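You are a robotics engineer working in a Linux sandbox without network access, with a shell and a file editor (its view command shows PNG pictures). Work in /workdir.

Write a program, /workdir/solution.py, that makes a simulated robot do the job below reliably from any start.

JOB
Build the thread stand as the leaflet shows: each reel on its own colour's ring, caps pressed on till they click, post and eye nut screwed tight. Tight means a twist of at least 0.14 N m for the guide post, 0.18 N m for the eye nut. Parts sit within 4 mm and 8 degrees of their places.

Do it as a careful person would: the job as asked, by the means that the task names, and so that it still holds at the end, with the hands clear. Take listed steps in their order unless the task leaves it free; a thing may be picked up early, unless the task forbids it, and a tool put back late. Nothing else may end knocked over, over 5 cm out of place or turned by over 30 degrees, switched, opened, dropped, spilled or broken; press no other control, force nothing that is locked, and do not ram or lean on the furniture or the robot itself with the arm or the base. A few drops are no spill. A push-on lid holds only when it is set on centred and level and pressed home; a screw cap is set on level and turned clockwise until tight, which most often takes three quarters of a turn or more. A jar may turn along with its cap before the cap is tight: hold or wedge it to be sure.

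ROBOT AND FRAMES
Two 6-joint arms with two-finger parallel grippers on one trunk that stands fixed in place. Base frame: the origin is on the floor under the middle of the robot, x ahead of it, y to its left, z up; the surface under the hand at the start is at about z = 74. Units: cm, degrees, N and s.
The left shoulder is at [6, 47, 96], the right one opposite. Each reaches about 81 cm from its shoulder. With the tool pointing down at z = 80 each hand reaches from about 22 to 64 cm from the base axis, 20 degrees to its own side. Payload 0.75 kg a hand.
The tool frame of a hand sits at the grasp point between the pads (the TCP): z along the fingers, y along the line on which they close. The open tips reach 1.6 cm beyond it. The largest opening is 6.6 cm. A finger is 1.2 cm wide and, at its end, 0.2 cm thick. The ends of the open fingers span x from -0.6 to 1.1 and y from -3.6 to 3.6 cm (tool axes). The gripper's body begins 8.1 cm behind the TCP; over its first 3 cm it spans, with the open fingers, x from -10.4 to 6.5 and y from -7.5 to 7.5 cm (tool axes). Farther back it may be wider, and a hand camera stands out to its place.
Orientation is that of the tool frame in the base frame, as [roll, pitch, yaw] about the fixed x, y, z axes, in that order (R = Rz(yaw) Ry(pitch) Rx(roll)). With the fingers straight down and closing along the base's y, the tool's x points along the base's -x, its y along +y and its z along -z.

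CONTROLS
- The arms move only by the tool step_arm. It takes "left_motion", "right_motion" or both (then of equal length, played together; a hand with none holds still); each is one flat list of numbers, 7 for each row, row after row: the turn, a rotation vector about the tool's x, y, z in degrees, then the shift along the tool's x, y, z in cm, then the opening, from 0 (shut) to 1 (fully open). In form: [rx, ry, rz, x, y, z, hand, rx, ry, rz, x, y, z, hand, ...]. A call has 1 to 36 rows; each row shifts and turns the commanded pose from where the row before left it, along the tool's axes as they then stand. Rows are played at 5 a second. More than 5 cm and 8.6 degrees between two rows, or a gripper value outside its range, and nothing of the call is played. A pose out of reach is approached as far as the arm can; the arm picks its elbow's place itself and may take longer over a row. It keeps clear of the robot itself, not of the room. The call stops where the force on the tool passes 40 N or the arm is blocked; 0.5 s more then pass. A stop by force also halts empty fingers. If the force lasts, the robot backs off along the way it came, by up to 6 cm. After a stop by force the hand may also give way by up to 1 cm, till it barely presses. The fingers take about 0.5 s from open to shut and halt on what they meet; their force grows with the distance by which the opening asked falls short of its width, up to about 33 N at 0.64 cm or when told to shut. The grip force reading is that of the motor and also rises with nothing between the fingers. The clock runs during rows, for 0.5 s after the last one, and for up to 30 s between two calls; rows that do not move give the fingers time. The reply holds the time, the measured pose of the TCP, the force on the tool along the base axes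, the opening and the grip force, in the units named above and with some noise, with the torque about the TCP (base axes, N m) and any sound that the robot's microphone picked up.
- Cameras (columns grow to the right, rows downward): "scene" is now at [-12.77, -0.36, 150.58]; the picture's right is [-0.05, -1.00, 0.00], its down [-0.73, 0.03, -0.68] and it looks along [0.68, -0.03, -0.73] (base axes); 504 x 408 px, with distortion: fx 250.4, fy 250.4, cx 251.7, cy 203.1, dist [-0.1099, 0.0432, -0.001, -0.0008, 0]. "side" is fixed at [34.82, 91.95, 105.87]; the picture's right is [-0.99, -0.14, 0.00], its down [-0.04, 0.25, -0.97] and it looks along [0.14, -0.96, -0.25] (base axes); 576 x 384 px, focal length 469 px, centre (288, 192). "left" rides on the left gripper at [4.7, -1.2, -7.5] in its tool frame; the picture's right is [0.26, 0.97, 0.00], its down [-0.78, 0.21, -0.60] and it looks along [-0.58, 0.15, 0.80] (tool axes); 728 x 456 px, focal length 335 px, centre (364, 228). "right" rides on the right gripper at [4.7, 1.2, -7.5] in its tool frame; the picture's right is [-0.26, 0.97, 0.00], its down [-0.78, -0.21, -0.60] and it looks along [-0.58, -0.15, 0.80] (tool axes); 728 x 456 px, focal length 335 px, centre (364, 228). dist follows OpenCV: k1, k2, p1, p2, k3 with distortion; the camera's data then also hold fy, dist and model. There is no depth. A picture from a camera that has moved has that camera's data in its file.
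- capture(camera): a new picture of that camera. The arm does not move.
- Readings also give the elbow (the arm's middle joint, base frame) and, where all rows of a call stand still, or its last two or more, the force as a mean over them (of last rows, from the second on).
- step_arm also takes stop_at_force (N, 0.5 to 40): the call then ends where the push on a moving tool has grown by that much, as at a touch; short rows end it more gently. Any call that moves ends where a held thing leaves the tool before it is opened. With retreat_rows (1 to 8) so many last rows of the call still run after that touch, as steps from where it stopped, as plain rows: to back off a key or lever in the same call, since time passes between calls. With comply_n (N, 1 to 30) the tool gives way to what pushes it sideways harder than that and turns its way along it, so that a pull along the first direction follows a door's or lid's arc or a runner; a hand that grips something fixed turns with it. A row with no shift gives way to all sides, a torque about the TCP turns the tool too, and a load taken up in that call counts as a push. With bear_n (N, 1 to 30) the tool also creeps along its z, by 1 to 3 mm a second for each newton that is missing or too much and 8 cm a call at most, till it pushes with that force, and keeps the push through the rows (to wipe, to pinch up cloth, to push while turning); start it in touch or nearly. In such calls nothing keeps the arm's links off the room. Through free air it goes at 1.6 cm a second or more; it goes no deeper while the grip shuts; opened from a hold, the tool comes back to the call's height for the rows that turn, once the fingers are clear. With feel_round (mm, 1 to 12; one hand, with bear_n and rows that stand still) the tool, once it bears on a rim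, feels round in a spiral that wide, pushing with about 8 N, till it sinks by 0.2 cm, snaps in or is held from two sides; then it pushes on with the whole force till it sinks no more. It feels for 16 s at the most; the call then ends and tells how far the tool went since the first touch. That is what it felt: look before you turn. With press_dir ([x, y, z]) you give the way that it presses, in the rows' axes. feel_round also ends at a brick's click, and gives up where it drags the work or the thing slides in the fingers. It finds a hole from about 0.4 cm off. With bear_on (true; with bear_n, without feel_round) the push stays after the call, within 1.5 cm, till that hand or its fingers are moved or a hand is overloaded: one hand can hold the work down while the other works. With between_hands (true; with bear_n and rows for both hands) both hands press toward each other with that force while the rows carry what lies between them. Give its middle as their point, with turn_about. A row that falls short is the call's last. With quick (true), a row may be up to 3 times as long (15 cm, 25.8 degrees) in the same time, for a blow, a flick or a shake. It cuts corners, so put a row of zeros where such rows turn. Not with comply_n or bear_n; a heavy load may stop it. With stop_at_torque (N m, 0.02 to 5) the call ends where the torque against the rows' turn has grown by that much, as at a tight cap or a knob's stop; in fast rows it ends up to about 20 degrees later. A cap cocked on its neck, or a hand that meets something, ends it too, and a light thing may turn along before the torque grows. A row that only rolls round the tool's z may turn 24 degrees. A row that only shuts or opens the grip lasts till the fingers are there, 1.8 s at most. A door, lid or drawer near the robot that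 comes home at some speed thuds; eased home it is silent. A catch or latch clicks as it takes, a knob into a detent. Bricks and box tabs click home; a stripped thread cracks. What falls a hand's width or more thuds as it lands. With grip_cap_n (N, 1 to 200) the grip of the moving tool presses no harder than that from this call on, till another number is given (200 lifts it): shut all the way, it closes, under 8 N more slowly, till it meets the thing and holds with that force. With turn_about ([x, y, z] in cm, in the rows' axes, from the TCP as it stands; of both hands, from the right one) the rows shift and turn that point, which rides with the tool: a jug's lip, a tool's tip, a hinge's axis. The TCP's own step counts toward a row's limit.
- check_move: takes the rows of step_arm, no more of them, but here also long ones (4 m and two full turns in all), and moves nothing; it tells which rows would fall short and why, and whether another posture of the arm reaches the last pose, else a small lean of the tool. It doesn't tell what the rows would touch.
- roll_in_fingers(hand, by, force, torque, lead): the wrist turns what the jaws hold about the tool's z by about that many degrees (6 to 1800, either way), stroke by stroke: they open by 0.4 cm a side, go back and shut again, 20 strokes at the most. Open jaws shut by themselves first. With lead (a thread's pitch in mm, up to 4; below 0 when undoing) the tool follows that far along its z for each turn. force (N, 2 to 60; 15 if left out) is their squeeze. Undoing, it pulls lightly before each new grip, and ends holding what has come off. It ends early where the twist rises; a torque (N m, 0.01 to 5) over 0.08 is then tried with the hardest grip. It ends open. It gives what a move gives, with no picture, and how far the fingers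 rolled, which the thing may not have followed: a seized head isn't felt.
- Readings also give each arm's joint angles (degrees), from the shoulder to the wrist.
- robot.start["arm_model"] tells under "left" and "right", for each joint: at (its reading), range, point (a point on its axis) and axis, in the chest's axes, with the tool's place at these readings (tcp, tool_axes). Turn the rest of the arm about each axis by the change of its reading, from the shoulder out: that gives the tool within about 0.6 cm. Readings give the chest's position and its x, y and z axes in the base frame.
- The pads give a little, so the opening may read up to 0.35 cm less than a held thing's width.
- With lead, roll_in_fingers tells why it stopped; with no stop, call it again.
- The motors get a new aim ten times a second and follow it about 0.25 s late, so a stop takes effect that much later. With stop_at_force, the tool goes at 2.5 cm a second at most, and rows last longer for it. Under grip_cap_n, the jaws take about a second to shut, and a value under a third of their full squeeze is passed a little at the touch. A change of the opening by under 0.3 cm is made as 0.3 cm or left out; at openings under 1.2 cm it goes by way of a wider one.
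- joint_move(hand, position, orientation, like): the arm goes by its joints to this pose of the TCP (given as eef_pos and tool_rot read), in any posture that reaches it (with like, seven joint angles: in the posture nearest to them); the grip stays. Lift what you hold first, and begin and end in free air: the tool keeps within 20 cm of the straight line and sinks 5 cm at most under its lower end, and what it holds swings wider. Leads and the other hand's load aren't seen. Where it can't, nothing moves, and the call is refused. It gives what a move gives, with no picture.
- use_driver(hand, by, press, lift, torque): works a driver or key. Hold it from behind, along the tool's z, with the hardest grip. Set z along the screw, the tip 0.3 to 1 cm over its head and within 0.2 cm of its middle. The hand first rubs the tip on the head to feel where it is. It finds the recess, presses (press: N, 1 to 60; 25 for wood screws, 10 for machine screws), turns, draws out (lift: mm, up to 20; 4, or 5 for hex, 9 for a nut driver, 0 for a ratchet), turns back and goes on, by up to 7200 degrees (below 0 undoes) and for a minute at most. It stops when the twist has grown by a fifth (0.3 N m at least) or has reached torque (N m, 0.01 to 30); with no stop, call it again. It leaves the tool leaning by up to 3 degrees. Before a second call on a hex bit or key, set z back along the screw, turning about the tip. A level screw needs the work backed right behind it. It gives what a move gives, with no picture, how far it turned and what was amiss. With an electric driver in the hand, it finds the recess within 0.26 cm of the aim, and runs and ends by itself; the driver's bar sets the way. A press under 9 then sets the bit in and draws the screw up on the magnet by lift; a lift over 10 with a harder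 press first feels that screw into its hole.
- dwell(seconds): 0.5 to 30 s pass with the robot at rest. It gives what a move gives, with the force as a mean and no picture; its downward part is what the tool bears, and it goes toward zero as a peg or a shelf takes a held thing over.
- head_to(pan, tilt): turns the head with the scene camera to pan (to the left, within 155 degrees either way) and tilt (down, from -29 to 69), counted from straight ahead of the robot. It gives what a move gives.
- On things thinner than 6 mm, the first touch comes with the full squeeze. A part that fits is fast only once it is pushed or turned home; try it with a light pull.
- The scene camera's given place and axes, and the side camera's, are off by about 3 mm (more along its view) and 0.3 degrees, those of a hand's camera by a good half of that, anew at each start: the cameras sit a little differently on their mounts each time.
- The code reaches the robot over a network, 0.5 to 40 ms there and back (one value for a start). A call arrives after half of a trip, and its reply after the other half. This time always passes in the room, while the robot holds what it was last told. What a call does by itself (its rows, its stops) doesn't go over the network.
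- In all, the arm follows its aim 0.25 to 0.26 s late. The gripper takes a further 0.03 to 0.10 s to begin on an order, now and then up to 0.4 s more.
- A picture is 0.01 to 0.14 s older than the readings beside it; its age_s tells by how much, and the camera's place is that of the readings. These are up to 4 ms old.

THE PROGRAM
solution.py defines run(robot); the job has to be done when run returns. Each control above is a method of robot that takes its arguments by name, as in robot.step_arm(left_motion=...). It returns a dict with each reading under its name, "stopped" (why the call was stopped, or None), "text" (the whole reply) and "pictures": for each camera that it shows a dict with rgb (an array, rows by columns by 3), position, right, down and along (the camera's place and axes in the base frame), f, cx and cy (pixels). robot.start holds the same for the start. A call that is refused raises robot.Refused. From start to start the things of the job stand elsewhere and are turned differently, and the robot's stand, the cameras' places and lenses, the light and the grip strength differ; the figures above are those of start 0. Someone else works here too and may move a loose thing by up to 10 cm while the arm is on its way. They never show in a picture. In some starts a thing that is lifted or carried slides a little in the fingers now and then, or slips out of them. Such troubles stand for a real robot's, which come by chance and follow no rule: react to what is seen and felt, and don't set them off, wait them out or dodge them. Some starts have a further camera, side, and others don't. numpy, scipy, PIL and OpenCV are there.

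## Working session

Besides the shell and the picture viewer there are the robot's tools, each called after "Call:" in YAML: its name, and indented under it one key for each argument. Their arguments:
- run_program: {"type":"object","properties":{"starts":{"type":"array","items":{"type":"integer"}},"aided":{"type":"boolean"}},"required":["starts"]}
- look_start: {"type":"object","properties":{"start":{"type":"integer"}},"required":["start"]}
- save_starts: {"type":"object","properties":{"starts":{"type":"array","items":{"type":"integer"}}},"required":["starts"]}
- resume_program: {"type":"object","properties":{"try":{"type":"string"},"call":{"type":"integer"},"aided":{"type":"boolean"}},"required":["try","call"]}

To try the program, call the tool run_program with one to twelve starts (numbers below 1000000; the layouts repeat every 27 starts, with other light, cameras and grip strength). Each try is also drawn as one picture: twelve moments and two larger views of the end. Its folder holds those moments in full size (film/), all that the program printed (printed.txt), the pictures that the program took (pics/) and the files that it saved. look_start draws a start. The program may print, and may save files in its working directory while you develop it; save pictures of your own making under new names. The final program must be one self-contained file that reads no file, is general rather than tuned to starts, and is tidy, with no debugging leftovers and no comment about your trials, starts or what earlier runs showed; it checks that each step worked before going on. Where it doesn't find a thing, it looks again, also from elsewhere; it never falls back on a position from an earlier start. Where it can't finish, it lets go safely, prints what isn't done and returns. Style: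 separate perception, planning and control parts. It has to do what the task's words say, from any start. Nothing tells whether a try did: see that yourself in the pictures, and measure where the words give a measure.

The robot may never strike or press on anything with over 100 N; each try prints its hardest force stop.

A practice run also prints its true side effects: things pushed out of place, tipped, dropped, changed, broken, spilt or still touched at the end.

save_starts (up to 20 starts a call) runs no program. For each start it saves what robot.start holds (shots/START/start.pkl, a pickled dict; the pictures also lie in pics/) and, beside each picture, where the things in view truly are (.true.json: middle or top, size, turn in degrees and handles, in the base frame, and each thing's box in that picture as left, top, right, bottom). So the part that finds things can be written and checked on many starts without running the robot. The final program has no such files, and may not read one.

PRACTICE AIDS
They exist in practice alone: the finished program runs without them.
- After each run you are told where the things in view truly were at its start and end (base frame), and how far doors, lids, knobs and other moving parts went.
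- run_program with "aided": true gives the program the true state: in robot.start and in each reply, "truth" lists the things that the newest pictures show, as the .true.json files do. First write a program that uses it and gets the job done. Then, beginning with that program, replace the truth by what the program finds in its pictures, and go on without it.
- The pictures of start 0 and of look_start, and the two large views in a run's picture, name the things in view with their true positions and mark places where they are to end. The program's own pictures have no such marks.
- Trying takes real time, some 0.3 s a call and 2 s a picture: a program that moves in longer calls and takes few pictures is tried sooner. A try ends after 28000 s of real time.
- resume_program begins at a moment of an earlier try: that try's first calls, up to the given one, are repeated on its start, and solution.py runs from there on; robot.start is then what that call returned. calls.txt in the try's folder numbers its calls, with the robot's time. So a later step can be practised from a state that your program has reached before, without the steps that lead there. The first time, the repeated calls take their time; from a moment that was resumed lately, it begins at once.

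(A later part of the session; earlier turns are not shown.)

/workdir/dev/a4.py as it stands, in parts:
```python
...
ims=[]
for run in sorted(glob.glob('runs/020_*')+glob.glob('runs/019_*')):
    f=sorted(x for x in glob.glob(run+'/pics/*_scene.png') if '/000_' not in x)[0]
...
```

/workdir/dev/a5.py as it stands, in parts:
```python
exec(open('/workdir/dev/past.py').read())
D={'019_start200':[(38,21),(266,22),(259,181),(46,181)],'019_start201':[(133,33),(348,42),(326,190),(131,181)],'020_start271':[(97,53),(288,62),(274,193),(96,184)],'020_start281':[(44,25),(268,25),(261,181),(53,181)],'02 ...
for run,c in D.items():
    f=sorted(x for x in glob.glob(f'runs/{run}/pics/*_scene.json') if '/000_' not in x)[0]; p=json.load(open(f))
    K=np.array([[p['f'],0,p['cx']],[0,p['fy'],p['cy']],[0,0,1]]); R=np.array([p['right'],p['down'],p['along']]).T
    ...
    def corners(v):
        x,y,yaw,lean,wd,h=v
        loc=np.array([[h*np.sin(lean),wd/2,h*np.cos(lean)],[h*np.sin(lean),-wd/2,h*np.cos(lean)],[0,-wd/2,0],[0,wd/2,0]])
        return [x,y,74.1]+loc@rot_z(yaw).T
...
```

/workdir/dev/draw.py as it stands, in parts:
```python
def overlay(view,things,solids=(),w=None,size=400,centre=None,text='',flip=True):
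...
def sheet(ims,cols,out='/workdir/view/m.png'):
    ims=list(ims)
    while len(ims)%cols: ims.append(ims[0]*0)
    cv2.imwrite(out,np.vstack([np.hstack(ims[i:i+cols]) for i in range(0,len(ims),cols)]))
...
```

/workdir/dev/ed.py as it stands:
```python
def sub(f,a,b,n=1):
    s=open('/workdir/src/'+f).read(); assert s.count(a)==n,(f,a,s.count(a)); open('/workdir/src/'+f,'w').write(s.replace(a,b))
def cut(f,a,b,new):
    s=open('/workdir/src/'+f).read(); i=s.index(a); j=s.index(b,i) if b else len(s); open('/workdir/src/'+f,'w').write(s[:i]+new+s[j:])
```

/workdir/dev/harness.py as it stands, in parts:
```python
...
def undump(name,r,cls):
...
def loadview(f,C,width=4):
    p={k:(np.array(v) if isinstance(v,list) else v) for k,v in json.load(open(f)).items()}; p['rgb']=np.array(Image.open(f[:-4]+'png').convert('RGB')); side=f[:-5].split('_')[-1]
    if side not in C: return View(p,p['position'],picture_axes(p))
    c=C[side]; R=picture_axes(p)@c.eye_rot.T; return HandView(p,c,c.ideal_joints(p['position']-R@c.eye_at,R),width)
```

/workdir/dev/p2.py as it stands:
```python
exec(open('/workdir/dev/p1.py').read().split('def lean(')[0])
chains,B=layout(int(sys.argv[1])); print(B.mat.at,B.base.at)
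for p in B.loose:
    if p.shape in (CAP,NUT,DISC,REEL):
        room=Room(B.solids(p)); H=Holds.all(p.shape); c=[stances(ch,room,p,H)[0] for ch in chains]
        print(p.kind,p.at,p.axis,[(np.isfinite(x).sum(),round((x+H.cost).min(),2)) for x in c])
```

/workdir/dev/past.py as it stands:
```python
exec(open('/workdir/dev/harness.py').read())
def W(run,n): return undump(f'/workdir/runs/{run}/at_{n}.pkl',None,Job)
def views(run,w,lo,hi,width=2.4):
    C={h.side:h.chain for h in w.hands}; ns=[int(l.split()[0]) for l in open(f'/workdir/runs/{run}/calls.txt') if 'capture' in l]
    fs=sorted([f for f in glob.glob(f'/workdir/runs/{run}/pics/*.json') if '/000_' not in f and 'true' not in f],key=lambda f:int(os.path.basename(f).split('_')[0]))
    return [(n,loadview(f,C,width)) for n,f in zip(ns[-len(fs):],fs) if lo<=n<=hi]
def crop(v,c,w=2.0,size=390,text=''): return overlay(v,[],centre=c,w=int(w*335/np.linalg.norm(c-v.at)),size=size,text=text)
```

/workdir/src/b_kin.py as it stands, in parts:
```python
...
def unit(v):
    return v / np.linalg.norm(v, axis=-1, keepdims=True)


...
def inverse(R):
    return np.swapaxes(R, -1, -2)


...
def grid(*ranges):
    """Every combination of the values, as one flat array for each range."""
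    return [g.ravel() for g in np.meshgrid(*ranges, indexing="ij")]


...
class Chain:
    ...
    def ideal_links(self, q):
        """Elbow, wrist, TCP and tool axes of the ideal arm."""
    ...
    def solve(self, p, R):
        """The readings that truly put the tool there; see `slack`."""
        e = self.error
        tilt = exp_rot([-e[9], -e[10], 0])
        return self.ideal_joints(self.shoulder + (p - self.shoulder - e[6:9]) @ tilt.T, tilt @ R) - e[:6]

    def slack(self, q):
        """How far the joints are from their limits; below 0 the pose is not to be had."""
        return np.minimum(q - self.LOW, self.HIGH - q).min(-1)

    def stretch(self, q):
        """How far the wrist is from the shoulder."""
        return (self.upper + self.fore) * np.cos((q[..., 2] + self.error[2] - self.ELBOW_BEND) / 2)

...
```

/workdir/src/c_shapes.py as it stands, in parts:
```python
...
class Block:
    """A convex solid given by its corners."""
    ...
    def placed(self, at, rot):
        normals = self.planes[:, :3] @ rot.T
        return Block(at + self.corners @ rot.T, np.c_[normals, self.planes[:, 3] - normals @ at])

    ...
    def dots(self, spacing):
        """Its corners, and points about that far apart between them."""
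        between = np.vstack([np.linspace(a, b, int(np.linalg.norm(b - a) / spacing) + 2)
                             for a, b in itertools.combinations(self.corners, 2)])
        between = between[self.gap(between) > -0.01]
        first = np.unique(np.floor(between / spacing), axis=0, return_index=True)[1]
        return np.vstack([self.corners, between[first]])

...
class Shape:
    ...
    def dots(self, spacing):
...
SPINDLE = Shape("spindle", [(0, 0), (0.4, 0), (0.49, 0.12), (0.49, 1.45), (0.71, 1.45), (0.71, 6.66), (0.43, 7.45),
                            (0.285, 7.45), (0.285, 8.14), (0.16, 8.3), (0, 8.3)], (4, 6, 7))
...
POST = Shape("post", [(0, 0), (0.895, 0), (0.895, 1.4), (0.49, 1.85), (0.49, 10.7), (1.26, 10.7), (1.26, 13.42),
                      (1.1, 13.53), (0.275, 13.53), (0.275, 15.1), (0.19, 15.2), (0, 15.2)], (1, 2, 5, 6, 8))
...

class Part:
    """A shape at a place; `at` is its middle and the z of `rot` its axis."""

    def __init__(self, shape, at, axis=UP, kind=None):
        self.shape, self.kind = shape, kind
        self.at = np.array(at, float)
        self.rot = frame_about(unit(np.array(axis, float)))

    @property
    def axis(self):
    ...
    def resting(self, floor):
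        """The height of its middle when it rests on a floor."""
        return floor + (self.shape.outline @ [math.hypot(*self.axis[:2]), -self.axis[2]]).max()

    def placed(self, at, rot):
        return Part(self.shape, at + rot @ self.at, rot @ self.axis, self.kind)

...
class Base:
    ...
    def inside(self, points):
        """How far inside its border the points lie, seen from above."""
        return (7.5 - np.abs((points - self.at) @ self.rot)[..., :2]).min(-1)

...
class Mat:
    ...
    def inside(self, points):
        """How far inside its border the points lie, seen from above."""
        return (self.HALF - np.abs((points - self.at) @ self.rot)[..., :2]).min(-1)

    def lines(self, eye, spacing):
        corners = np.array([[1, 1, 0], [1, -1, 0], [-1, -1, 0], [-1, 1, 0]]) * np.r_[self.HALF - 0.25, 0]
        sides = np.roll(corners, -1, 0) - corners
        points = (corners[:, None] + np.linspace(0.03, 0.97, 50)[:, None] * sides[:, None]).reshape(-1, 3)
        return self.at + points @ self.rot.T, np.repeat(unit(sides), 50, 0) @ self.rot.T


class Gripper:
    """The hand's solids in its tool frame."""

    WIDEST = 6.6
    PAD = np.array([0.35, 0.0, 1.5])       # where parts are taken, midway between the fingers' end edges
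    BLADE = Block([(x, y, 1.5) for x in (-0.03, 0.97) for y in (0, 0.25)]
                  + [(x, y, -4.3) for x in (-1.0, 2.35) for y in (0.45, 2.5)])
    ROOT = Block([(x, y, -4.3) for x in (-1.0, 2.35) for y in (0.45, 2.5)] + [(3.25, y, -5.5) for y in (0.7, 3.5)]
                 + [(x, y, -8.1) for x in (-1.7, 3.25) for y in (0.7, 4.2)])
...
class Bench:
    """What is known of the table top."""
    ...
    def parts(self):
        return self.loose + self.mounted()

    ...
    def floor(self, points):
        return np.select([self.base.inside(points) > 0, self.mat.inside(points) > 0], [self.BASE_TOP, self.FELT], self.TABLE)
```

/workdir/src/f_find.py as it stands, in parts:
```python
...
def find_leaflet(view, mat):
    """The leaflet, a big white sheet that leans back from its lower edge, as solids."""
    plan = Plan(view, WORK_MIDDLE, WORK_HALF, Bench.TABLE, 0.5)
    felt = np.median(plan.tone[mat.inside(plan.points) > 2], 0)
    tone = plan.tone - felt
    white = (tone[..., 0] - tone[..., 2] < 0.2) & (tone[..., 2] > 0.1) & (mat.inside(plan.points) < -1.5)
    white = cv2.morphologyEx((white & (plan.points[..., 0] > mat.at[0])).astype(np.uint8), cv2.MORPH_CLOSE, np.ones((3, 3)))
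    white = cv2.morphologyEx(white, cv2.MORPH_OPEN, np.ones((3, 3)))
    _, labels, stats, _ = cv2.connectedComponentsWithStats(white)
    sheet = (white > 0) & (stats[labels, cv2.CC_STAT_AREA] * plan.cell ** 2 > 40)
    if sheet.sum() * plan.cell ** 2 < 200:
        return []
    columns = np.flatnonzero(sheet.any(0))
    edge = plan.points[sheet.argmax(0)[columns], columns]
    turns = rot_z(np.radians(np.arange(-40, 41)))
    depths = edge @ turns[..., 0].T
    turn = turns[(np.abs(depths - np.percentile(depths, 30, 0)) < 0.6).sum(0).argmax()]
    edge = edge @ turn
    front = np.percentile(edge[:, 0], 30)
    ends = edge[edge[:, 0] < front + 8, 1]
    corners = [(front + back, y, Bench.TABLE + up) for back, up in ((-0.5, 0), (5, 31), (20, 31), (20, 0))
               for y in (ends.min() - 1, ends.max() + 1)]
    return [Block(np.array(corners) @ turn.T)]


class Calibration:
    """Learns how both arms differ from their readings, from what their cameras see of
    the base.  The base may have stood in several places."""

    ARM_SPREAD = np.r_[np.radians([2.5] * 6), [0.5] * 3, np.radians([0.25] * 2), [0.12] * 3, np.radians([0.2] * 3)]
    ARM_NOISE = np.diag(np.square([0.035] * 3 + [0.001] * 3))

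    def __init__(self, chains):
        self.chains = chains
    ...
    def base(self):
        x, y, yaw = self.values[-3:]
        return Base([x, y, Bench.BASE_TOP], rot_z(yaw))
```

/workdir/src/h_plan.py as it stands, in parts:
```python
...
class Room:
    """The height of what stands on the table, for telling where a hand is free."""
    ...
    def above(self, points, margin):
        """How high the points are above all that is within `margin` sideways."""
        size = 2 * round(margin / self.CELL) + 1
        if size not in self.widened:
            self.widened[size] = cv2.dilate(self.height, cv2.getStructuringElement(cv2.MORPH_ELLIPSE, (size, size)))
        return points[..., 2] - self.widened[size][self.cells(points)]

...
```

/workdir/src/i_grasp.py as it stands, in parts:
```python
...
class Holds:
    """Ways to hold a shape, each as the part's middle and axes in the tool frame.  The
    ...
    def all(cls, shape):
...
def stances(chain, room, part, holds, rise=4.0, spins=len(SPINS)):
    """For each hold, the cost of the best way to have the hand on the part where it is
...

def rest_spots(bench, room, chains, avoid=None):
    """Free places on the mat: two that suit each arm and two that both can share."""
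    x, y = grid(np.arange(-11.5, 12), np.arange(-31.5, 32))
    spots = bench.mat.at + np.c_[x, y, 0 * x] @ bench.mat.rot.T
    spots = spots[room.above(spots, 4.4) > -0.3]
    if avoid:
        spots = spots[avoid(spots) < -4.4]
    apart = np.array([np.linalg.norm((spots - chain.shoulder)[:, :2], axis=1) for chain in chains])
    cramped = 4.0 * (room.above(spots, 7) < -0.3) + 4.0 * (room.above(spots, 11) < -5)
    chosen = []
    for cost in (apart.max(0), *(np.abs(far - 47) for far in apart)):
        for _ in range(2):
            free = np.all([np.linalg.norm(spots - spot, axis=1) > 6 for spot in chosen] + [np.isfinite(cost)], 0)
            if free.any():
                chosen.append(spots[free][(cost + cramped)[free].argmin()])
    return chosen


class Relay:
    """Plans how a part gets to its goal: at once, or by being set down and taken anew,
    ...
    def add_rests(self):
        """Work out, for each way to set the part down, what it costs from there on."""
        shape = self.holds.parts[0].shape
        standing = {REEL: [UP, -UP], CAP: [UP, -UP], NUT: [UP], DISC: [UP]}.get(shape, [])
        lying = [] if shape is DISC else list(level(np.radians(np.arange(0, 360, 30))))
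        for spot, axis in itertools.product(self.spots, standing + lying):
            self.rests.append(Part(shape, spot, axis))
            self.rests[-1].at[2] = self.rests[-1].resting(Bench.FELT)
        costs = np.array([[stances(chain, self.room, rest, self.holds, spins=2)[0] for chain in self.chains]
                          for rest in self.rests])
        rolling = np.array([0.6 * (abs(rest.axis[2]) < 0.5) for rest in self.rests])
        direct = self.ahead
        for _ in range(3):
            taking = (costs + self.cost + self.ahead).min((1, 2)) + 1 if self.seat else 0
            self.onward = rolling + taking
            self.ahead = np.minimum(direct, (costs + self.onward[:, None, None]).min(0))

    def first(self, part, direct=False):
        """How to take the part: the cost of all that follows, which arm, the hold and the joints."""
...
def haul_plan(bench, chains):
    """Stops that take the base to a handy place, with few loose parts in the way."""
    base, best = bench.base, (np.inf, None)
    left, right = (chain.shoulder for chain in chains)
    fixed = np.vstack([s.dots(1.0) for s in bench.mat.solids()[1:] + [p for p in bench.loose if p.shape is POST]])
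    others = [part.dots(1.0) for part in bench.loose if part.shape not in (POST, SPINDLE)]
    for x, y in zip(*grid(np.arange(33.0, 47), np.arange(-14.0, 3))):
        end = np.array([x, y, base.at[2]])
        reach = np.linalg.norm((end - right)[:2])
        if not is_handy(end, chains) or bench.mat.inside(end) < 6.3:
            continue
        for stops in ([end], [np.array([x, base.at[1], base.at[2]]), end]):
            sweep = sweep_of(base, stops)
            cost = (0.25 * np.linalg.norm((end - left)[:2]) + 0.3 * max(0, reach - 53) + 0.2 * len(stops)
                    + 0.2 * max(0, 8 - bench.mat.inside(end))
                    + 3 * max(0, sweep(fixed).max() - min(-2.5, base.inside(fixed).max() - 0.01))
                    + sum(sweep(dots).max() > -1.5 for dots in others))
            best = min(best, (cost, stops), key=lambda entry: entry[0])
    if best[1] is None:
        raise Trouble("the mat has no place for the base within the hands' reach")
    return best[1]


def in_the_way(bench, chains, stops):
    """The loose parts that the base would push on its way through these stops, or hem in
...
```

```bash
cd /workdir; cat dev/ed.py; grep -n "leaflet" src/*.py dev/mock.py dev/p1.py dev/p2.py | cut -c1-200; cat src/g_loose.py
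```

```text
def sub(f,a,b,n=1):
    s=open('/workdir/src/'+f).read(); assert s.count(a)==n,(f,a,s.count(a)); open('/workdir/src/'+f,'w').write(s.replace(a,b))
def cut(f,a,b,new):
    s=open('/workdir/src/'+f).read(); i=s.index(a); j=s.index(b,i) if b else len(s); open('/workdir/src/'+f,'w').write(s[:i]+new+s[j:])
src/c_shapes.py:333:    def __init__(self, mat, base, leaflet):
src/c_shapes.py:334:        self.mat, self.base, self.leaflet = mat, base, leaflet
src/c_shapes.py:378:        fixed = [self.TRUNK, *self.leaflet, *self.mat.solids(), *([] if self.base in without else self.base.solids())]
src/f_find.py:89:def find_leaflet(view, mat):
src/f_find.py:90:    """The leaflet, a big white sheet that leans back from its lower edge, as solids."""
src/p_job.py:59:                self.bench = Bench(mat, base, find_leaflet(view, mat))
src/p_job.py:178:            if all(sheet.gap(at) > 0 for sheet in bench.leaflet):
src/s_main.py:4:    """Goes through the leaflet's steps and deals with what goes wrong."""


# Each kind of part: its shape, its tone against the felt (brightness, red over green and
# blue over green, all as logarithms), and how much that varies.
KINDS = {
    "spindle": (SPINDLE, (-0.1, 0.17, -0.3), (0.45, 0.08, 0.14)),
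    "green": (REEL, (-1.6, -0.9, -1.1), (0.7, 0.4, 0.45)),
    "blue": (REEL, (-1.6, -0.55, 1.0), (0.7, 0.35, 0.4)),
    "silver": (REEL, (-0.95, -0.1, 0.12), (0.36, 0.1, 0.1)),
    "teal": (REEL, (-1.6, -1.6, 0.18), (0.7, 0.7, 0.25)),
    "cap": (CAP, (0.45, -0.03, 0.07), (0.2, 0.07, 0.09)),
    "post": (POST, (-0.6, -0.15, 0.25), (0.7, 0.12, 0.14)),
    "disc": (DISC, (-0.55, 0.9, 0.0), (0.5, 0.35, 0.25)),
    "nut": (NUT, (-0.8, 0.27, -0.75), (0.6, 0.14, 0.27)),
}
WOOD_TONE = np.array([-0.22, 0.18, -0.22])
TONE_AXES = np.array([[1 / 3, 1, 0], [1 / 3, -1, -1], [1 / 3, 0, 1]])

# The tilts of its axis, in degrees, at which a shape rests on a flat floor and against an edge.
TILTS = {SPINDLE: ((0, 90), (80, 100)), REEL: ((0, 90), (70,)), CAP: ((0, 90), (20, 38)),
         POST: ((0, 88), (80, 96)), DISC: ((0,), (15, 30)), NUT: ((0, 90, 114), (25, 70))}
STEADY = {SPINDLE: (0, 90), REEL: (0, 90, 180), CAP: (0, 90, 180), POST: (0, 88), DISC: (0, 90, 180), NUT: (0,)}


def likely_axes(shape, on_edge):
    """The ways in which a loose part may lie."""
    flat, leaning = TILTS[shape]
    step = min(20, 60 / shape.length)
    axes = [UP]
    for tilt in flat[1:] + leaning * on_edge:
        turn = 180 if tilt == 90 and shape in (REEL, CAP) else 360
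        axes += list((rot_z(np.radians(np.arange(0, turn, step))) @ rot_y(np.radians(tilt)))[..., 2])
    return axes


class Search(Plan):
    """Looks for loose parts in a region of a picture."""

    def __init__(self, view, bench, centre, half, cell, on_base=False):
        super().__init__(view, centre, half, (Bench.BASE_TOP if on_base else Bench.FELT) + 1, cell)
        self.bench, self.on_base = bench, on_base
        self.colours = np.exp(self.tone)
        pixels = view.project(self.points)
        self.seen = np.all((pixels > 2) & (pixels < np.array(view.rgb.shape[1::-1]) - 3), -1)
        self.clear = self.seen.copy()
        for solid in view.own + bench.screens():
            covered = self.seen & self.cover(solid.dots(1.0) if isinstance(solid, Part) or solid in view.own else solid.corners)
            self.clear &= ~covered
            self.seen[covered] = ~solid.hides(self.points[covered], view.at)
        tone = self.tone @ TONE_AXES
        ground = tone - WOOD_TONE * (bench.mat.inside(view.on_level(pixels, Bench.FELT)) < 0)[..., None]
        felt = np.median(ground[self.clear], 0) if self.clear.any() else np.zeros(3)
        light = np.clip(128 + 100 * (ground[..., 0] - felt[0]) * self.clear, 0, 255).astype(np.uint8)
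        light = (cv2.medianBlur(light, 2 * int(4 / cell) + 1) - 128.0) / 100
        felt = felt + light[..., None] * [1, 0, 0]
        self.tone = tone - felt
        self.headroom = np.log(263) - felt[..., 0]
        self.ground = np.abs((ground - felt) / [0.3, 0.1, 0.12]).max(-1) < 1

    @functools.lru_cache(16)
    def paint(self, kind):
        """How well each cell has the kind's colour, from 0 to 1."""
        _, tone, spread = KINDS[kind]
        off = (self.tone - tone) / spread
        if kind == "cap":
            off[..., 0] = np.minimum(self.tone[..., 0] / np.clip(self.headroom / 0.8, 0.3, 1) - tone[0], 0) / spread[0]
        return (np.exp(-0.5 * np.square(np.square(off).sum(-1) / 2.2)) * self.seen).astype(np.float32)

    def edges(self):
        """For each of eight directions, where an edge runs that way."""
        colours = cv2.GaussianBlur(self.colours, (0, 0), 0.7)
        down, right = np.gradient(colours, axis=(0, 1))
        maps = []
        for c, s, _ in level(np.arange(8) * np.pi / 8):
            sharp = np.linalg.norm(c * right - s * down, axis=2) - 1.5 * np.linalg.norm(c * down + s * right, axis=2)
            sharp = np.maximum(sharp, 0) / (4 + 0.02 * colours.mean(2))
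            maps.append(np.where(self.seen, cv2.dilate(sharp / (sharp + 1), np.ones((3, 3))), 0.3))
        return np.array(maps, np.float32)

    def spots(self, kind, most=6):
        """Places with the kind's colour and bare ground round them, the likeliest first."""
        shape = KINDS[kind][0]
        r = np.linalg.norm(self.kernel(4.5), axis=-1)
        paint = self.paint(kind) * self.clear
        score = self.contrast(paint, r < 0.85 * shape.radius, (r > 3.3) & (r < 4.5))
        bare = cv2.blur((self.ground | ~self.clear).astype(np.float32), r.shape)
        score *= np.clip(bare / 0.6, 0, 1) ** 2
        spots = []
        while len(spots) < most and score.max() > 0.12:
            value, at = self.peak(score)
            apart = np.linalg.norm(self.points - at, axis=-1)
            blob = paint * (apart < max(shape.radius, shape.length / 2) + 0.6)
            spots.append((value, np.tensordot(blob, self.points, 2) / blob.sum()))
            score[apart < max(2.2 * shape.radius, shape.length / 2)] = 0
        return spots

    def guesses(self, kind, near, reach):
        """Slide the part, lying in each likely way, to where its lines and its colour
        agree best with the picture, at most `reach` from a place.  The best come first."""
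        shape, n = KINDS[kind][0], int(reach / self.cell)
        layers = np.pad(np.vstack([self.edges, [self.paint(kind)]]), ((0, 0), (n, n), (n, n)))
        windows = sliding_window_view(layers, (2 * n + 1,) * 2, (1, 2))
        on_edge = not self.on_base and abs(self.bench.mat.inside(near)) < reach + max(shape.radius, shape.length / 2)
        flat = Bench.BASE_TOP if self.on_base else Bench.FELT if self.bench.mat.inside(near) > 0 else Bench.TABLE
        found = []
        for axis in likely_axes(shape, int(on_edge)):
            part = Part(shape, near, axis, kind)
            part.at[2] = part.resting(Bench.FELT - 0.4 if on_edge else flat)
            points, tangents = part.lines(self.view.at, 0.3)
            ahead = self.cells(points + 0.01 * tangents) - self.cells(points)
            ways = np.round(np.arctan2(ahead[:, 1], ahead[:, 0]) * 8 / np.pi).astype(int) % 8
            lines, skin = (np.clip(np.round(self.cells(p)).astype(int), 0, np.array(self.seen.shape) - 1).T
                           for p in (points, part.dots(0.8)))
            score = windows[(ways, *lines)].mean(0) * (0.3 + np.minimum(windows[(8, *skin)].mean(0), 0.6))
            shift = np.subtract(np.unravel_index(score.argmax(), score.shape), n) * self.cell
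            ray = part.at + np.r_[shift, 0] - self.view.at
            if on_edge:
                floor = Bench.TABLE if self.bench.mat.inside(self.view.at + ray) < -0.5 else Bench.FELT
                ray *= (part.resting(floor) - self.view.at[2]) / ray[2]
            part.at = self.view.at + ray
            found.append((score.max(), part))
        return [part for _, part in sorted(found, key=lambda entry: -entry[0])]

    def match(self, part):
        """How well a part's outline agrees with the patch of its colour, from 0 to 1."""
        paint = self.paint(part.kind)
        inside = self.cover(part.dots(0.4)) & self.seen
        near = cv2.dilate(inside.astype(np.uint8), np.ones((int(2.0 / self.cell),) * 2)) > 0
        total, stray = paint[inside].sum(), paint[near & ~inside & self.clear].sum()
        return min(1, total / (0.3 * inside.sum() + 1)) * (0.4 + 0.6 * total / (total + stray + 1))


def hollow(cap, views):
    """How much darker the middle of a cap's face is than the rest of it, for the face
    that the views show best, and whether that is the cap's top."""
    view = max(views, key=lambda v: abs(unit(v.at - cap.at) @ cap.axis))
    top = (view.at - cap.at) @ cap.axis > 0
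    height = CAP.length / 2 * (1 if top else -1)
    middle, rim = (view.sample(view.project(cap.at + circle(r, height, 16)[0] @ cap.rot.T)).mean(1) for r in (0.17, 0.75))
    return 1 - np.percentile(middle, 30) / np.median(rim), top


def colour_of(reel, views):
    """Which of the four colours a reel's thread has."""
    tones = []
    for view in views:
        facing = unit(np.cross(reel.axis, np.cross(view.at - reel.at, reel.axis)))
        points = reel.at + np.linspace(-1.9, 1.9, 9)[:, None] * reel.axis + REEL.radius * facing
        tones += list(np.log(view.sample(view.project(points[:, None]))[view.shows(points), 0] + 8) @ TONE_AXES)
    hue = np.median(tones, 0)[1:] if tones else np.zeros(2)
    return min(Base.COLOURS, key=lambda kind: np.linalg.norm((hue - KINDS[kind][1][1:]) / np.sqrt(KINDS[kind][2][1:])))


def rested(part, bench, eye):
    """The part at rest on a flat floor, moved there along the line of sight; None if it
    seems to be propped on something."""
    tilt = angle_between(part.axis, UP)
    steady = min(np.radians(STEADY[part.shape]), key=lambda other: abs(other - tilt))
    floors = np.unique(bench.floor(part.dots(1.0)))
    if part.shape is NUT and tilt > 0.8:
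        steady = tilt
    flat = Part(part.shape, part.at, (rot_z(math.atan2(*part.axis[1::-1])) @ rot_y(steady))[:, 2], part.kind)
    sink = min(part.at[2] - flat.resting(floors), key=abs)
    if abs(sink) > 1.2 or len(floors) > 1 and (abs(steady - tilt) > 0.12 or abs(sink) > 0.3):
        return None
    flat.at -= sink * (eye - part.at) / (eye - part.at)[2]
    return flat


def follow_up(part, views, bench, spread=0.4):
    """The fit of a part that should be about where it was.  It is taken to rest on a flat
    floor unless the pictures clearly show otherwise."""
    screens = bench.screens(part)
    best = Fit(copy.copy(part), views, screens, [spread, spread, 0.25, 0.08, 0.08, 0.08], (12, 8, 5, 3, 2))
    least = best.support - 0.12
    for start in (part, best.thing):
        flat = rested(start, bench, views[-1].at)
        if flat:
            tilt = 0.08 if flat.shape is NUT and flat.axis[2] < 0.9 else 0.002
            Fit(flat, views, screens, [spread, spread, 0.02, tilt, tilt, 0.1], (12, 8, 5))
            fit = Fit(flat, views, screens, [0.1, 0.1, 0.1, tilt, tilt, 0.05], (3, 2))
            if fit.support > least:
                best, least = fit, fit.support + 0.02
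    return best


def identify(kind, views, bench, near, reach, on_base=False):
    """How well, from 0 to 1, a part of this kind explains what the pictures show near a place, and that part."""
    half = reach + 3.2 + KINDS[kind][0].length / 2
    searches = [Search(view, bench, near[:2], (half, half), 0.1, on_base) for view in views]

    def scored(fit):
        return fit.support * np.mean([s.match(fit.thing) for s in searches]) * min(1, fit.count / 40), fit.thing

    options = []
    for search in searches:
        for part in search.guesses(kind, near, reach)[:4]:
            Fit(part, [search.view], bench.screens(), [0.3, 0.3, 0.2, 0.15, 0.15, 0.15], (5, 3))
            options.append(scored(Fit(part, views, bench.screens(), [0.5, 0.5, 0.5, 0.2, 0.2, 0.2], (10, 6, 4, 3, 2))))
    score, part = scored(follow_up(max(options, key=lambda option: option[0])[1], views, bench, 0.2))
    if part.shape is CAP:
        darker, top = hollow(part, views)
        if top == (darker > 0.1):
            part = Part(CAP, part.at, -part.axis, kind)
    sunk = part.resting(bench.floor(part.dots(1.0)).min()) - part.at[2] > 0.5
    return 0 if sunk or part.shape is REEL and colour_of(part, views) != kind else score, part


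def strips(shape, feet, axes, views, screens):
    """For each way that a slender part might stand, how clearly a strip of its width
    stands out there in the pictures, from 0 to 1."""
    heights = np.linspace(0.22, 0.78, 9) * shape.length
    radii = np.interp(heights - shape.length / 2, *shape.outline[1:-1].T[::-1])
    middles = feet[:, None] + heights[:, None] * axes[:, None]
    total, count = 0, 3
    for view in views:
        across = unit(np.cross(axes[:, None], middles - view.at))
        blur = 1.5 * np.linalg.norm(middles - view.at, axis=-1) / view.focal + 0.12
        tones = [np.log(view.sample(view.project(middles + sign * (radii + out * blur)[..., None] * across)) + 8)
                 for sign in (1, -1) for out in (1, -1)]
        steps = np.minimum(*(np.linalg.norm(tones[k] - tones[k + 1], axis=-1) for k in (0, 2)))
        alike = np.linalg.norm(tones[0] - tones[2], axis=-1)
        shown = view.shows(middles.reshape(-1, 3), screens).reshape(steps.shape)
        total += (shown * np.tanh(steps / (0.15 + 0.3 * alike))).sum(1)
        count += shown.sum(1)
    return total / count


def find_standing(shape, views, bench, foot, reach):
    """The best fit of a slender part that stands upright near a place or leans on its foot there."""
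    x, y = grid(*[np.arange(-reach, reach, 0.25)] * 2)
    upright = np.c_[foot[0] + x, foot[1] + y, 0 * x]
    upright[:, 2] = bench.floor(upright)
    x, y = grid(*[np.arange(-0.4, 0.41, 0.02)] * 2)
    feet = np.vstack([upright, np.tile(foot, (len(x), 1))])
    axes = np.vstack([np.tile(UP, (len(upright), 1)), unit(np.c_[x, y, 1 + 0 * x])])
    scores, fits = strips(shape, feet, axes, views, bench.screens()), []
    middles = feet + shape.length / 2 * axes
    for _ in range(4):
        best = scores.argmax()
        fits.append(follow_up(Part(shape, middles[best], axes[best], shape.name), views, bench))
        scores[np.linalg.norm(middles - middles[best], axis=1) < 1] = 0
    return max(fits, key=lambda fit: fit.support * fit.clear)


def seen_in(seat, views):
    """The best fit of a part in a seat, be it home or not."""
    fits = [Fit(seat.filled(lift), views, seat.bench.screens(seat.part), [0.15, 0.15, 0.25, 0.03, 0.03, 0.001], (8, 5, 3, 2))
            for lift in np.arange(0, min(seat.depth, 1.5), 0.4)]
    return max(fits, key=lambda fit: fit.support - 0.1 * abs(fit.thing.at[2] - seat.filled().at[2]))


def held_in(view, held, doubt):
    """Where a part is between the fingers, in the tool frame.  It is taken to be within
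    `doubt` of where it was, unless the picture clearly shows that it has slid."""
    p, R = view.chain.pose(view.q)

    def fit(x, z, pitch, spread, reaches):
        part = Part(held.shape, Gripper.PAD + [x, 0, z] + rot_y(pitch) @ (held.at - Gripper.PAD),
                    rot_y(pitch) @ held.axis, held.kind).placed(p, R)
        return Fit(part, [view], [], spread * np.array([1, 0.5, 1, 0.2, 0.25, 0.2]), reaches, R)

    best = fit(0, 0, 0, doubt, (8, 5, 3, 2) if doubt > 0.1 else (3, 2))
    least = best.support + 0.08
    for start in itertools.product((0, -0.4, 0.4), (0, -0.4, 0.4), (0, -0.2, 0.2)):
        other = fit(*start, 0.25, (12, 8, 5, 3, 2))
        if other.support > least:
            best, least = other, other.support + 0.03
        if best.support > 0.55:
            break
    return best.thing.placed(-R.T @ p, R.T) if best.support > 0.3 else held
```

```bash
cd /workdir; cp -r src src_020; cat > /tmp/e.py <<'E'
exec(open('/workdir/dev/ed.py').read())
sub('c_shapes.py','''class Part:
    """A shape at a place''','''def border(corners):
    """Points of the sides of a polygon, and the sides' directions there."""
    sides = np.roll(corners, -1, 0) - corners
    points = corners[:, None] + np.linspace(0.03, 0.97, 50)[:, None] * sides[:, None]
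    return points.reshape(-1, 3), np.repeat(unit(sides), 50, 0)


class Part:
    """A shape at a place''')
cut('c_shapes.py','''        corners = np.array([[1, 1, 0], [1, -1, 0], [-1, -1, 0], [-1, 1, 0]]) * np.r_[self.HALF - 0.25, 0]''','class Gripper','''        points, tangents = border(np.array([[1, 1, 0], [1, -1, 0], [-1, -1, 0], [-1, 1, 0]]) * np.r_[self.HALF - 0.25, 0])
        return self.at + points @ self.rot.T, tangents @ self.rot.T


class Leaflet:
    """The sheet that leans back on its easel; `at` is the middle of its lower edge."""

    SHEET = np.array([[0, 21.1, 0], [0, -21.1, 0], [15, -21.1, 26], [15, 21.1, 26]])
    BODY = Block([(x, y, z) for x, z in ((-0.6, 0), (14, 27), (22, 27), (22, 0)) for y in (-21.6, 21.6)])

    def __init__(self, at, rot):
        self.at, self.rot = np.array(at, float), rot

    def solids(self):
        return [self.BODY.placed(self.at, self.rot)]

    def lines(self, eye, spacing):
        points, tangents = border(self.SHEET)
        return self.at + points @ self.rot.T, tangents @ self.rot.T


''')
cut('f_find.py','''    corners = [(front + back''','class Calibration','''    leaflet = Leaflet(turn @ [front, (ends.min() + ends.max()) / 2, Bench.TABLE], turn)
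    Fit(leaflet, [view], [], [1, 2, 0.01, 0.001, 0.03, 0.04], (14, 9, 5, 3))
    return leaflet.solids()


''')
sub('f_find.py','"""The leaflet, a big white sheet that leans back from its lower edge, as solids."""','"""The leaflet\'s solids, by the big white patch that begins at its lower edge."""')
cut('i_grasp.py','def rest_spots','    apart = np.array([np.linalg.norm((spots','''def rest_spots(bench, room, chains, avoid=None):
    """Free places on the mat, or else beside it: two that suit each arm and two that both can share."""
    x, y = grid(np.arange(-11.5, 12), np.arange(-46.5, 47))
    spots = bench.mat.at + np.c_[x, y, 0 * x] @ bench.mat.rot.T
    spots[:, 2] = bench.floor(spots)
    spots = spots[(room.above(spots, 4.4) > -0.3) & (np.abs(bench.mat.inside(spots)) > 3.4) & (np.abs(spots[:, 1]) < 48)]
    if avoid:
        spots = spots[avoid(spots) < -4.4]
''')
sub('i_grasp.py','''cramped = 4.0 * (room.above(spots, 7) < -0.3) + 4.0 * (room.above(spots, 11) < -5)''','''awkward = 4.0 * (room.above(spots, 7) < -0.3) + 4.0 * (room.above(spots, 11) < -5) + 9.0 * (bench.mat.inside(spots) < 0)''')
sub('i_grasp.py','(cost + cramped)','(cost + awkward)')
sub('i_grasp.py','self.rests[-1].resting(Bench.FELT)','self.rests[-1].resting(spot[2])')
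sub('i_grasp.py','''for stops in ([end], [np.array([x, base.at[1], base.at[2]]), end]):''','''for stops in ([end], [np.r_[x, base.at[1:]], end], [np.r_[base.at[0], end[1:]], end]):''')
E
python /tmp/e.py; cat > dev/a6.py <<'E'
exec(open('/workdir/dev/past.py').read())
for run in sorted(glob.glob('runs/020_*')+glob.glob('runs/019_*')):
    f=sorted(x for x in glob.glob(run+'/pics/*_scene.json') if '/000_' not in x)[0]; v=loadview(f,{})
    try: w=undump(f'{run}/surveyed.pkl',None,Job)
    except Exception as e: print(run,repr(e)[:60]); continue
    v.own=[]; b=w.bench; l=find_leaflet(v,b.mat); c=l[0].corners
    print(run,'front',c[0].round(1),c[1].round(1),'top',c[2].round(1),end=' ')
    b.leaflet=l
    stops=haul_plan(b,w.chains); parts,avoid=in_the_way(b,w.chains,stops); print([s[:2].round().tolist() for s in stops],[p.kind for p in parts])
    out=[]
    for p in b.loose:
        if p.shape in(SPINDLE,POST) or not(p in parts or p.at[0]>58): continue
        room=Room(b.solids(p)); holds=Holds.all(p.shape); out.append((p.kind,[float(np.round((stances(ch,room,p,holds)[0]+holds.cost).min(),2)) for ch in w.chains]))
    print('     ',out)
    if parts: r=Relay(w.chains,b,parts[0],None,avoid); print('      spots',np.round(r.spots).tolist(),r.first(parts[0])[:2])
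E
OMP_NUM_THREADS=1 python dev/a6.py
```

```text
runs/019_start200 front [ 65.3 -19.4  74. ] [65.3 23.8 74. ] top [ 79.4 -19.4 101.2] [[36.0, 3.0], [36.0, -3.0]] ['cap']
      [('cap', [inf, 1.25])]
      spots [[37.0, -18.0, 75.0], [39.0, 15.0, 75.0], [44.0, 20.0, 75.0], [53.0, 47.0, 74.0], [49.0, -29.0, 75.0], [43.0, -19.0, 75.0]] (np.float64(1.2721806202037544), np.int64(1))
runs/019_start201 front [ 62.7 -35.7  74. ] [65.5  7.4 74. ] top [ 76.5 -36.7 101.3] [[36.0, -8.0], [36.0, -3.0]] []
      [('disc', [inf, 0.62])]
runs/019_start202 front [ 60.7 -12.5  74. ] [62.8 30.7 74. ] top [ 75.5 -13.2 100.9] [[36.0, -3.0]] ['cap', 'teal']
      [('cap', [0.46, 0.25]), ('teal', [0.05, 0.08])]
      spots [[33.0, 14.0, 75.0], [39.0, 13.0, 75.0], [40.0, 19.0, 75.0], [43.0, 25.0, 75.0], [46.0, -23.0, 75.0], [52.0, -29.0, 75.0]] (np.float64(0.2591958578861539), np.int64(1))
runs/019_start203 front [ 67.7 -22.5  74. ] [64.7 20.6 73.9] top [ 81.6 -21.5 101.4] [[36.0, 2.0], [36.0, -3.0]] ['teal', 'green', 'silver']
      [('teal', [0.39, 0.0]), ('green', [0.36, 0.0]), ('silver', [inf, 0.0])]
      spots [[33.0, 15.0, 75.0], [36.0, -19.0, 75.0], [39.0, 16.0, 75.0], [53.0, 47.0, 74.0], [44.0, -18.0, 75.0], [55.0, -29.0, 75.0]] (np.float64(0.6026301299423424), np.int64(1))
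runs/019_start204 front [ 61.1 -26.3  74. ] [60.5 16.9 74. ] top [ 75.8 -26.1 100.9] [[36.0, -2.0]] ['teal', 'cap', 'silver']
      [('teal', [0.08, 0.03]), ('cap', [0.39, 0.31]), ('silver', [0.74, 2.36])]
      spots [[33.0, 15.0, 75.0], [33.0, -17.0, 75.0], [39.0, 14.0, 75.0], [39.0, 21.0, 75.0], [40.0, -21.0, 75.0], [45.0, -28.0, 75.0]] (np.float64(0.40788800232258715), np.int64(0))
runs/019_start205 front [ 63.4 -24.4  74. ] [67.7 18.6 74. ] top [ 78.2 -25.8 100.9] [[33.0, -3.0], [36.0, -3.0]] []
      [('green', [inf, 0.1])]
runs/020_start271 front [ 63.7 -26.7  73.9] [66.7 16.4 74.1] top [ 76.5 -27.8 101.7] [[38.0, -7.0]] []
      [('green', [inf, inf])]
runs/020_start279 front [ 72.4 -33.3  74. ] [69.2  9.8 74. ] top [ 86.6 -32.2 101.2] [[41.0, -7.0]] ['silver']
      [('teal', [inf, 0.01]), ('green', [inf, 0.01]), ('silver', [0.17, 0.04]), ('cap', [1.37, inf]), ('blue', [0.0, inf]), ('disc', [inf, 1.73])]
      spots [[38.0, 7.0, 75.0], [39.0, 13.0, 75.0], [44.0, 19.0, 75.0], [48.0, 24.0, 75.0], [50.0, -33.0, 75.0], [44.0, -22.0, 75.0]] (np.float64(0.5678763442006165), np.int64(1))
runs/020_start280 front [ 72.6 -17.4  74.1] [66.9 25.4 73.8] top [ 85.7 -15.5 101.8] [[41.0, 2.0], [41.0, -7.0]] ['teal', 'green']
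      [('teal', [inf, 0.0]), ('green', [inf, 0.2]), ('disc', [inf, 1.02]), ('cap', [0.44, inf])]
      spots [[38.0, -22.0, 75.0], [38.0, 27.0, 75.0], [47.0, 24.0, 75.0], [39.0, 33.0, 75.0], [45.0, -21.0, 75.0], [51.0, -24.0, 75.0]] (np.float64(0.6025851003503324), np.int64(1))
runs/020_start281 front [ 65.4 -20.3  74. ] [64.9 22.9 74. ] top [ 79.  -20.2 101.5] [[35.0, -1.0]] ['cap']
      [('cap', [2.86, 1.11])]
      spots [[39.0, 14.0, 75.0], [39.0, -16.0, 75.0], [42.0, 24.0, 75.0], [44.0, 18.0, 75.0], [49.0, -29.0, 75.0], [40.0, -22.0, 75.0]] (np.float64(1.1353315718172294), np.int64(1))
runs/020_start285 front [ 61.9 -26.9  74. ] [60.8 16.3 74. ] top [ 75.5 -26.5 101.5] [[36.0, -2.0]] ['teal', 'cap', 'silver']
      [('teal', [0.08, 0.03]), ('cap', [0.25, 0.16]), ('silver', [0.8, inf])]
      spots [[33.0, 15.0, 75.0], [33.0, -17.0, 75.0], [39.0, 14.0, 75.0], [39.0, 21.0, 75.0], [39.0, -20.0, 75.0], [45.0, -28.0, 75.0]] (np.float64(0.39683026091188567), np.int64(0))
runs/020_start286 front [ 63.7 -24.6  73.9] [68.2 18.4 74. ] top [ 77.7 -26.1 101.2] [[33.0, -3.0], [36.0, -3.0]] []
      [('green', [inf, 0.1])]
runs/020_start287 front [ 61.3 -30.4  74. ] [61.3 12.8 74. ] top [ 75.5 -30.4 101.2] [[36.0, 3.0], [36.0, -3.0]] ['cap', 'green', 'silver']
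      [('cap', [inf, 0.56]), ('green', [0.07, 0.0]), ('silver', [0.02, 0.2])]
      spots [[33.0, 16.0, 75.0], [38.0, -17.0, 75.0], [39.0, 17.0, 75.0], [53.0, 46.0, 74.0], [44.0, -22.0, 75.0], [50.0, -29.0, 75.0]] (np.float64(0.6629570012126115), np.int64(1))
runs/020_start291 front [ 62.6 -23.6  74. ] [69.9 19.  74. ] top [ 76.8 -26.1 101.1] [[36.0, -7.0], [36.0, -3.0]] []
      []
runs/020_start295 front [66.4 -8.5 73.9] [75.  33.8 74.1] top [ 80.2 -11.4 101.2] [[41.0, 1.0], [41.0, -7.0]] ['cap', 'silver']
      [('nut', [inf, 0.09]), ('green', [inf, 0.21]), ('disc', [inf, 1.36]), ('cap', [0.77, 0.26]), ('silver', [0.02, 0.01])]
      spots [[38.0, 13.0, 75.0], [44.0, 14.0, 75.0], [44.0, 21.0, 75.0], [43.0, 27.0, 75.0], [41.0, -22.0, 75.0], [49.0, -29.0, 75.0]] (np.float64(0.31448287446083195), np.int64(1))
```

```bash
cd /workdir; cat > dev/a7.py <<'E'
exec(open('/workdir/dev/past.py').read())
run='runs/020_start271'
f=sorted(x for x in glob.glob(run+'/pics/*_scene.json') if '/000_' not in x)[0]; v=loadview(f,{})
w=W('020_start271',267); b=w.bench; b.leaflet=find_leaflet(v,b.mat); print(b.leaflet[0].corners.round(1))
part=[p for p in b.loose if p.kind=='green'][0]; holds=Holds.all(REEL); chain=w.chains[1]; room=Room(b.solids(part))
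R = part.rot @ SPINS @ inverse(holds.rot)[:, None]
p = part.at - np.einsum("nsij,nj->nsi", R, holds.at)
good = (R[..., 2, 2] < -0.5) & (np.abs(R[..., 2, 1]) < 0.7)
R,p=R[good],p[good]; q=chain.solve(p,R); sl=np.minimum(chain.slack(q),chain.slack(chain.solve(p+4*UP,R))); ok=sl>0.04
R,p,q=R[ok],p[ok],q[ok]; print(len(q))
blades,rest=Gripper.dots(4.2); elbow, wrist, _, _ = chain.ideal_links(q + chain.error[:6])
forearm = wrist[:, None] + np.linspace(0, 0.7, 8)[:, None] * (elbow - wrist)[:, None]
c=np.c_[room.above(p[:, None] + blades @ inverse(R), .2).min(1),room.above(p[:, None] + rest @ inverse(R), 1).min(1) - 0.4,room.above(forearm, 5).min(1) - 5]
for i in np.argsort(-c.min(1))[:12]: print(c[i].round(2),'z',R[i][:,2].round(2),'y',R[i][:,1].round(2),'x',R[i][:,0].round(2),'stretch',chain.stretch(q[i]).round(1))
ims=[]
for n,v in views('020_start271',w,255,290,6)[:8]:
    l=Leaflet([0,0,0],np.eye(3)); 
    class L:
        at=part.at
        def lines(s,eye,sp):
            c=b.leaflet[0].corners; return np.vstack([np.linspace(c[i],c[j],60) for i,j in((0,1),(0,2),(0,6),(1,3))]),None
    ims.append(overlay(v,[part,L()],centre=part.at,w=130,size=390))
sheet(ims,4)
E
OMP_NUM_THREADS=1 python dev/a7.py
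```

```text
[[ 63.7 -26.7  73.9]
 [ 66.7  16.4  74.1]
 [ 76.5 -27.8 101.7]
 [ 79.5  15.3 101.9]
 [ 84.5 -28.3 102.3]
 [ 87.5  14.8 102.5]
 [ 86.2 -28.3  75.3]
 [ 89.2  14.8  75.5]]
435
[ 0.08  4.24 14.51] z [ 0.23  0.27 -0.93] y [0.79 0.51 0.34] x [-0.57  0.82  0.1 ] stretch 58.1
[-0.22  2.75 12.04] z [ 0.42  0.27 -0.87] y [-0.73 -0.47 -0.5 ] x [ 0.54 -0.84  0.  ] stretch 53.8
[-0.22  2.75 12.04] z [ 0.42  0.27 -0.87] y [0.73 0.47 0.5 ] x [-0.54  0.84 -0.  ] stretch 54.1
[-0.22  3.27 12.05] z [ 0.42  0.27 -0.87] y [-0.73 -0.47 -0.5 ] x [ 0.54 -0.84  0.  ] stretch 53.4
[-0.22  0.87 12.05] z [ 0.42  0.27 -0.87] y [0.73 0.47 0.5 ] x [-0.54  0.84 -0.  ] stretch 53.6
[-0.22  0.2  12.06] z [ 0.42  0.27 -0.87] y [0.73 0.47 0.5 ] x [-0.54  0.84 -0.  ] stretch 53.1
[-0.22 -0.23 12.06] z [ 0.42  0.27 -0.87] y [-0.73 -0.47 -0.5 ] x [ 0.54 -0.84  0.  ] stretch 52.9
[-0.24  3.91 14.18] z [ 0.23  0.27 -0.93] y [0.79 0.51 0.34] x [-0.57  0.82  0.1 ] stretch 58.2
[-0.26  2.99 12.98] z [ 0.36  0.36 -0.86] y [0.73 0.47 0.5 ] x [-0.58  0.81  0.09] stretch 55.1
[-0.26  2.4  11.93] z [ 0.47  0.18 -0.86] y [-0.73 -0.47 -0.5 ] x [ 0.5  -0.86  0.09] stretch 53.1
[-0.26  2.37 11.9 ] z [ 0.36  0.36 -0.86] y [0.73 0.47 0.5 ] x [-0.58  0.81  0.09] stretch 54.6
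[-0.26  2.07 11.93] z [ 0.47  0.18 -0.86] y [-0.73 -0.47 -0.5 ] x [ 0.5  -0.86  0.09] stretch 52.7
```

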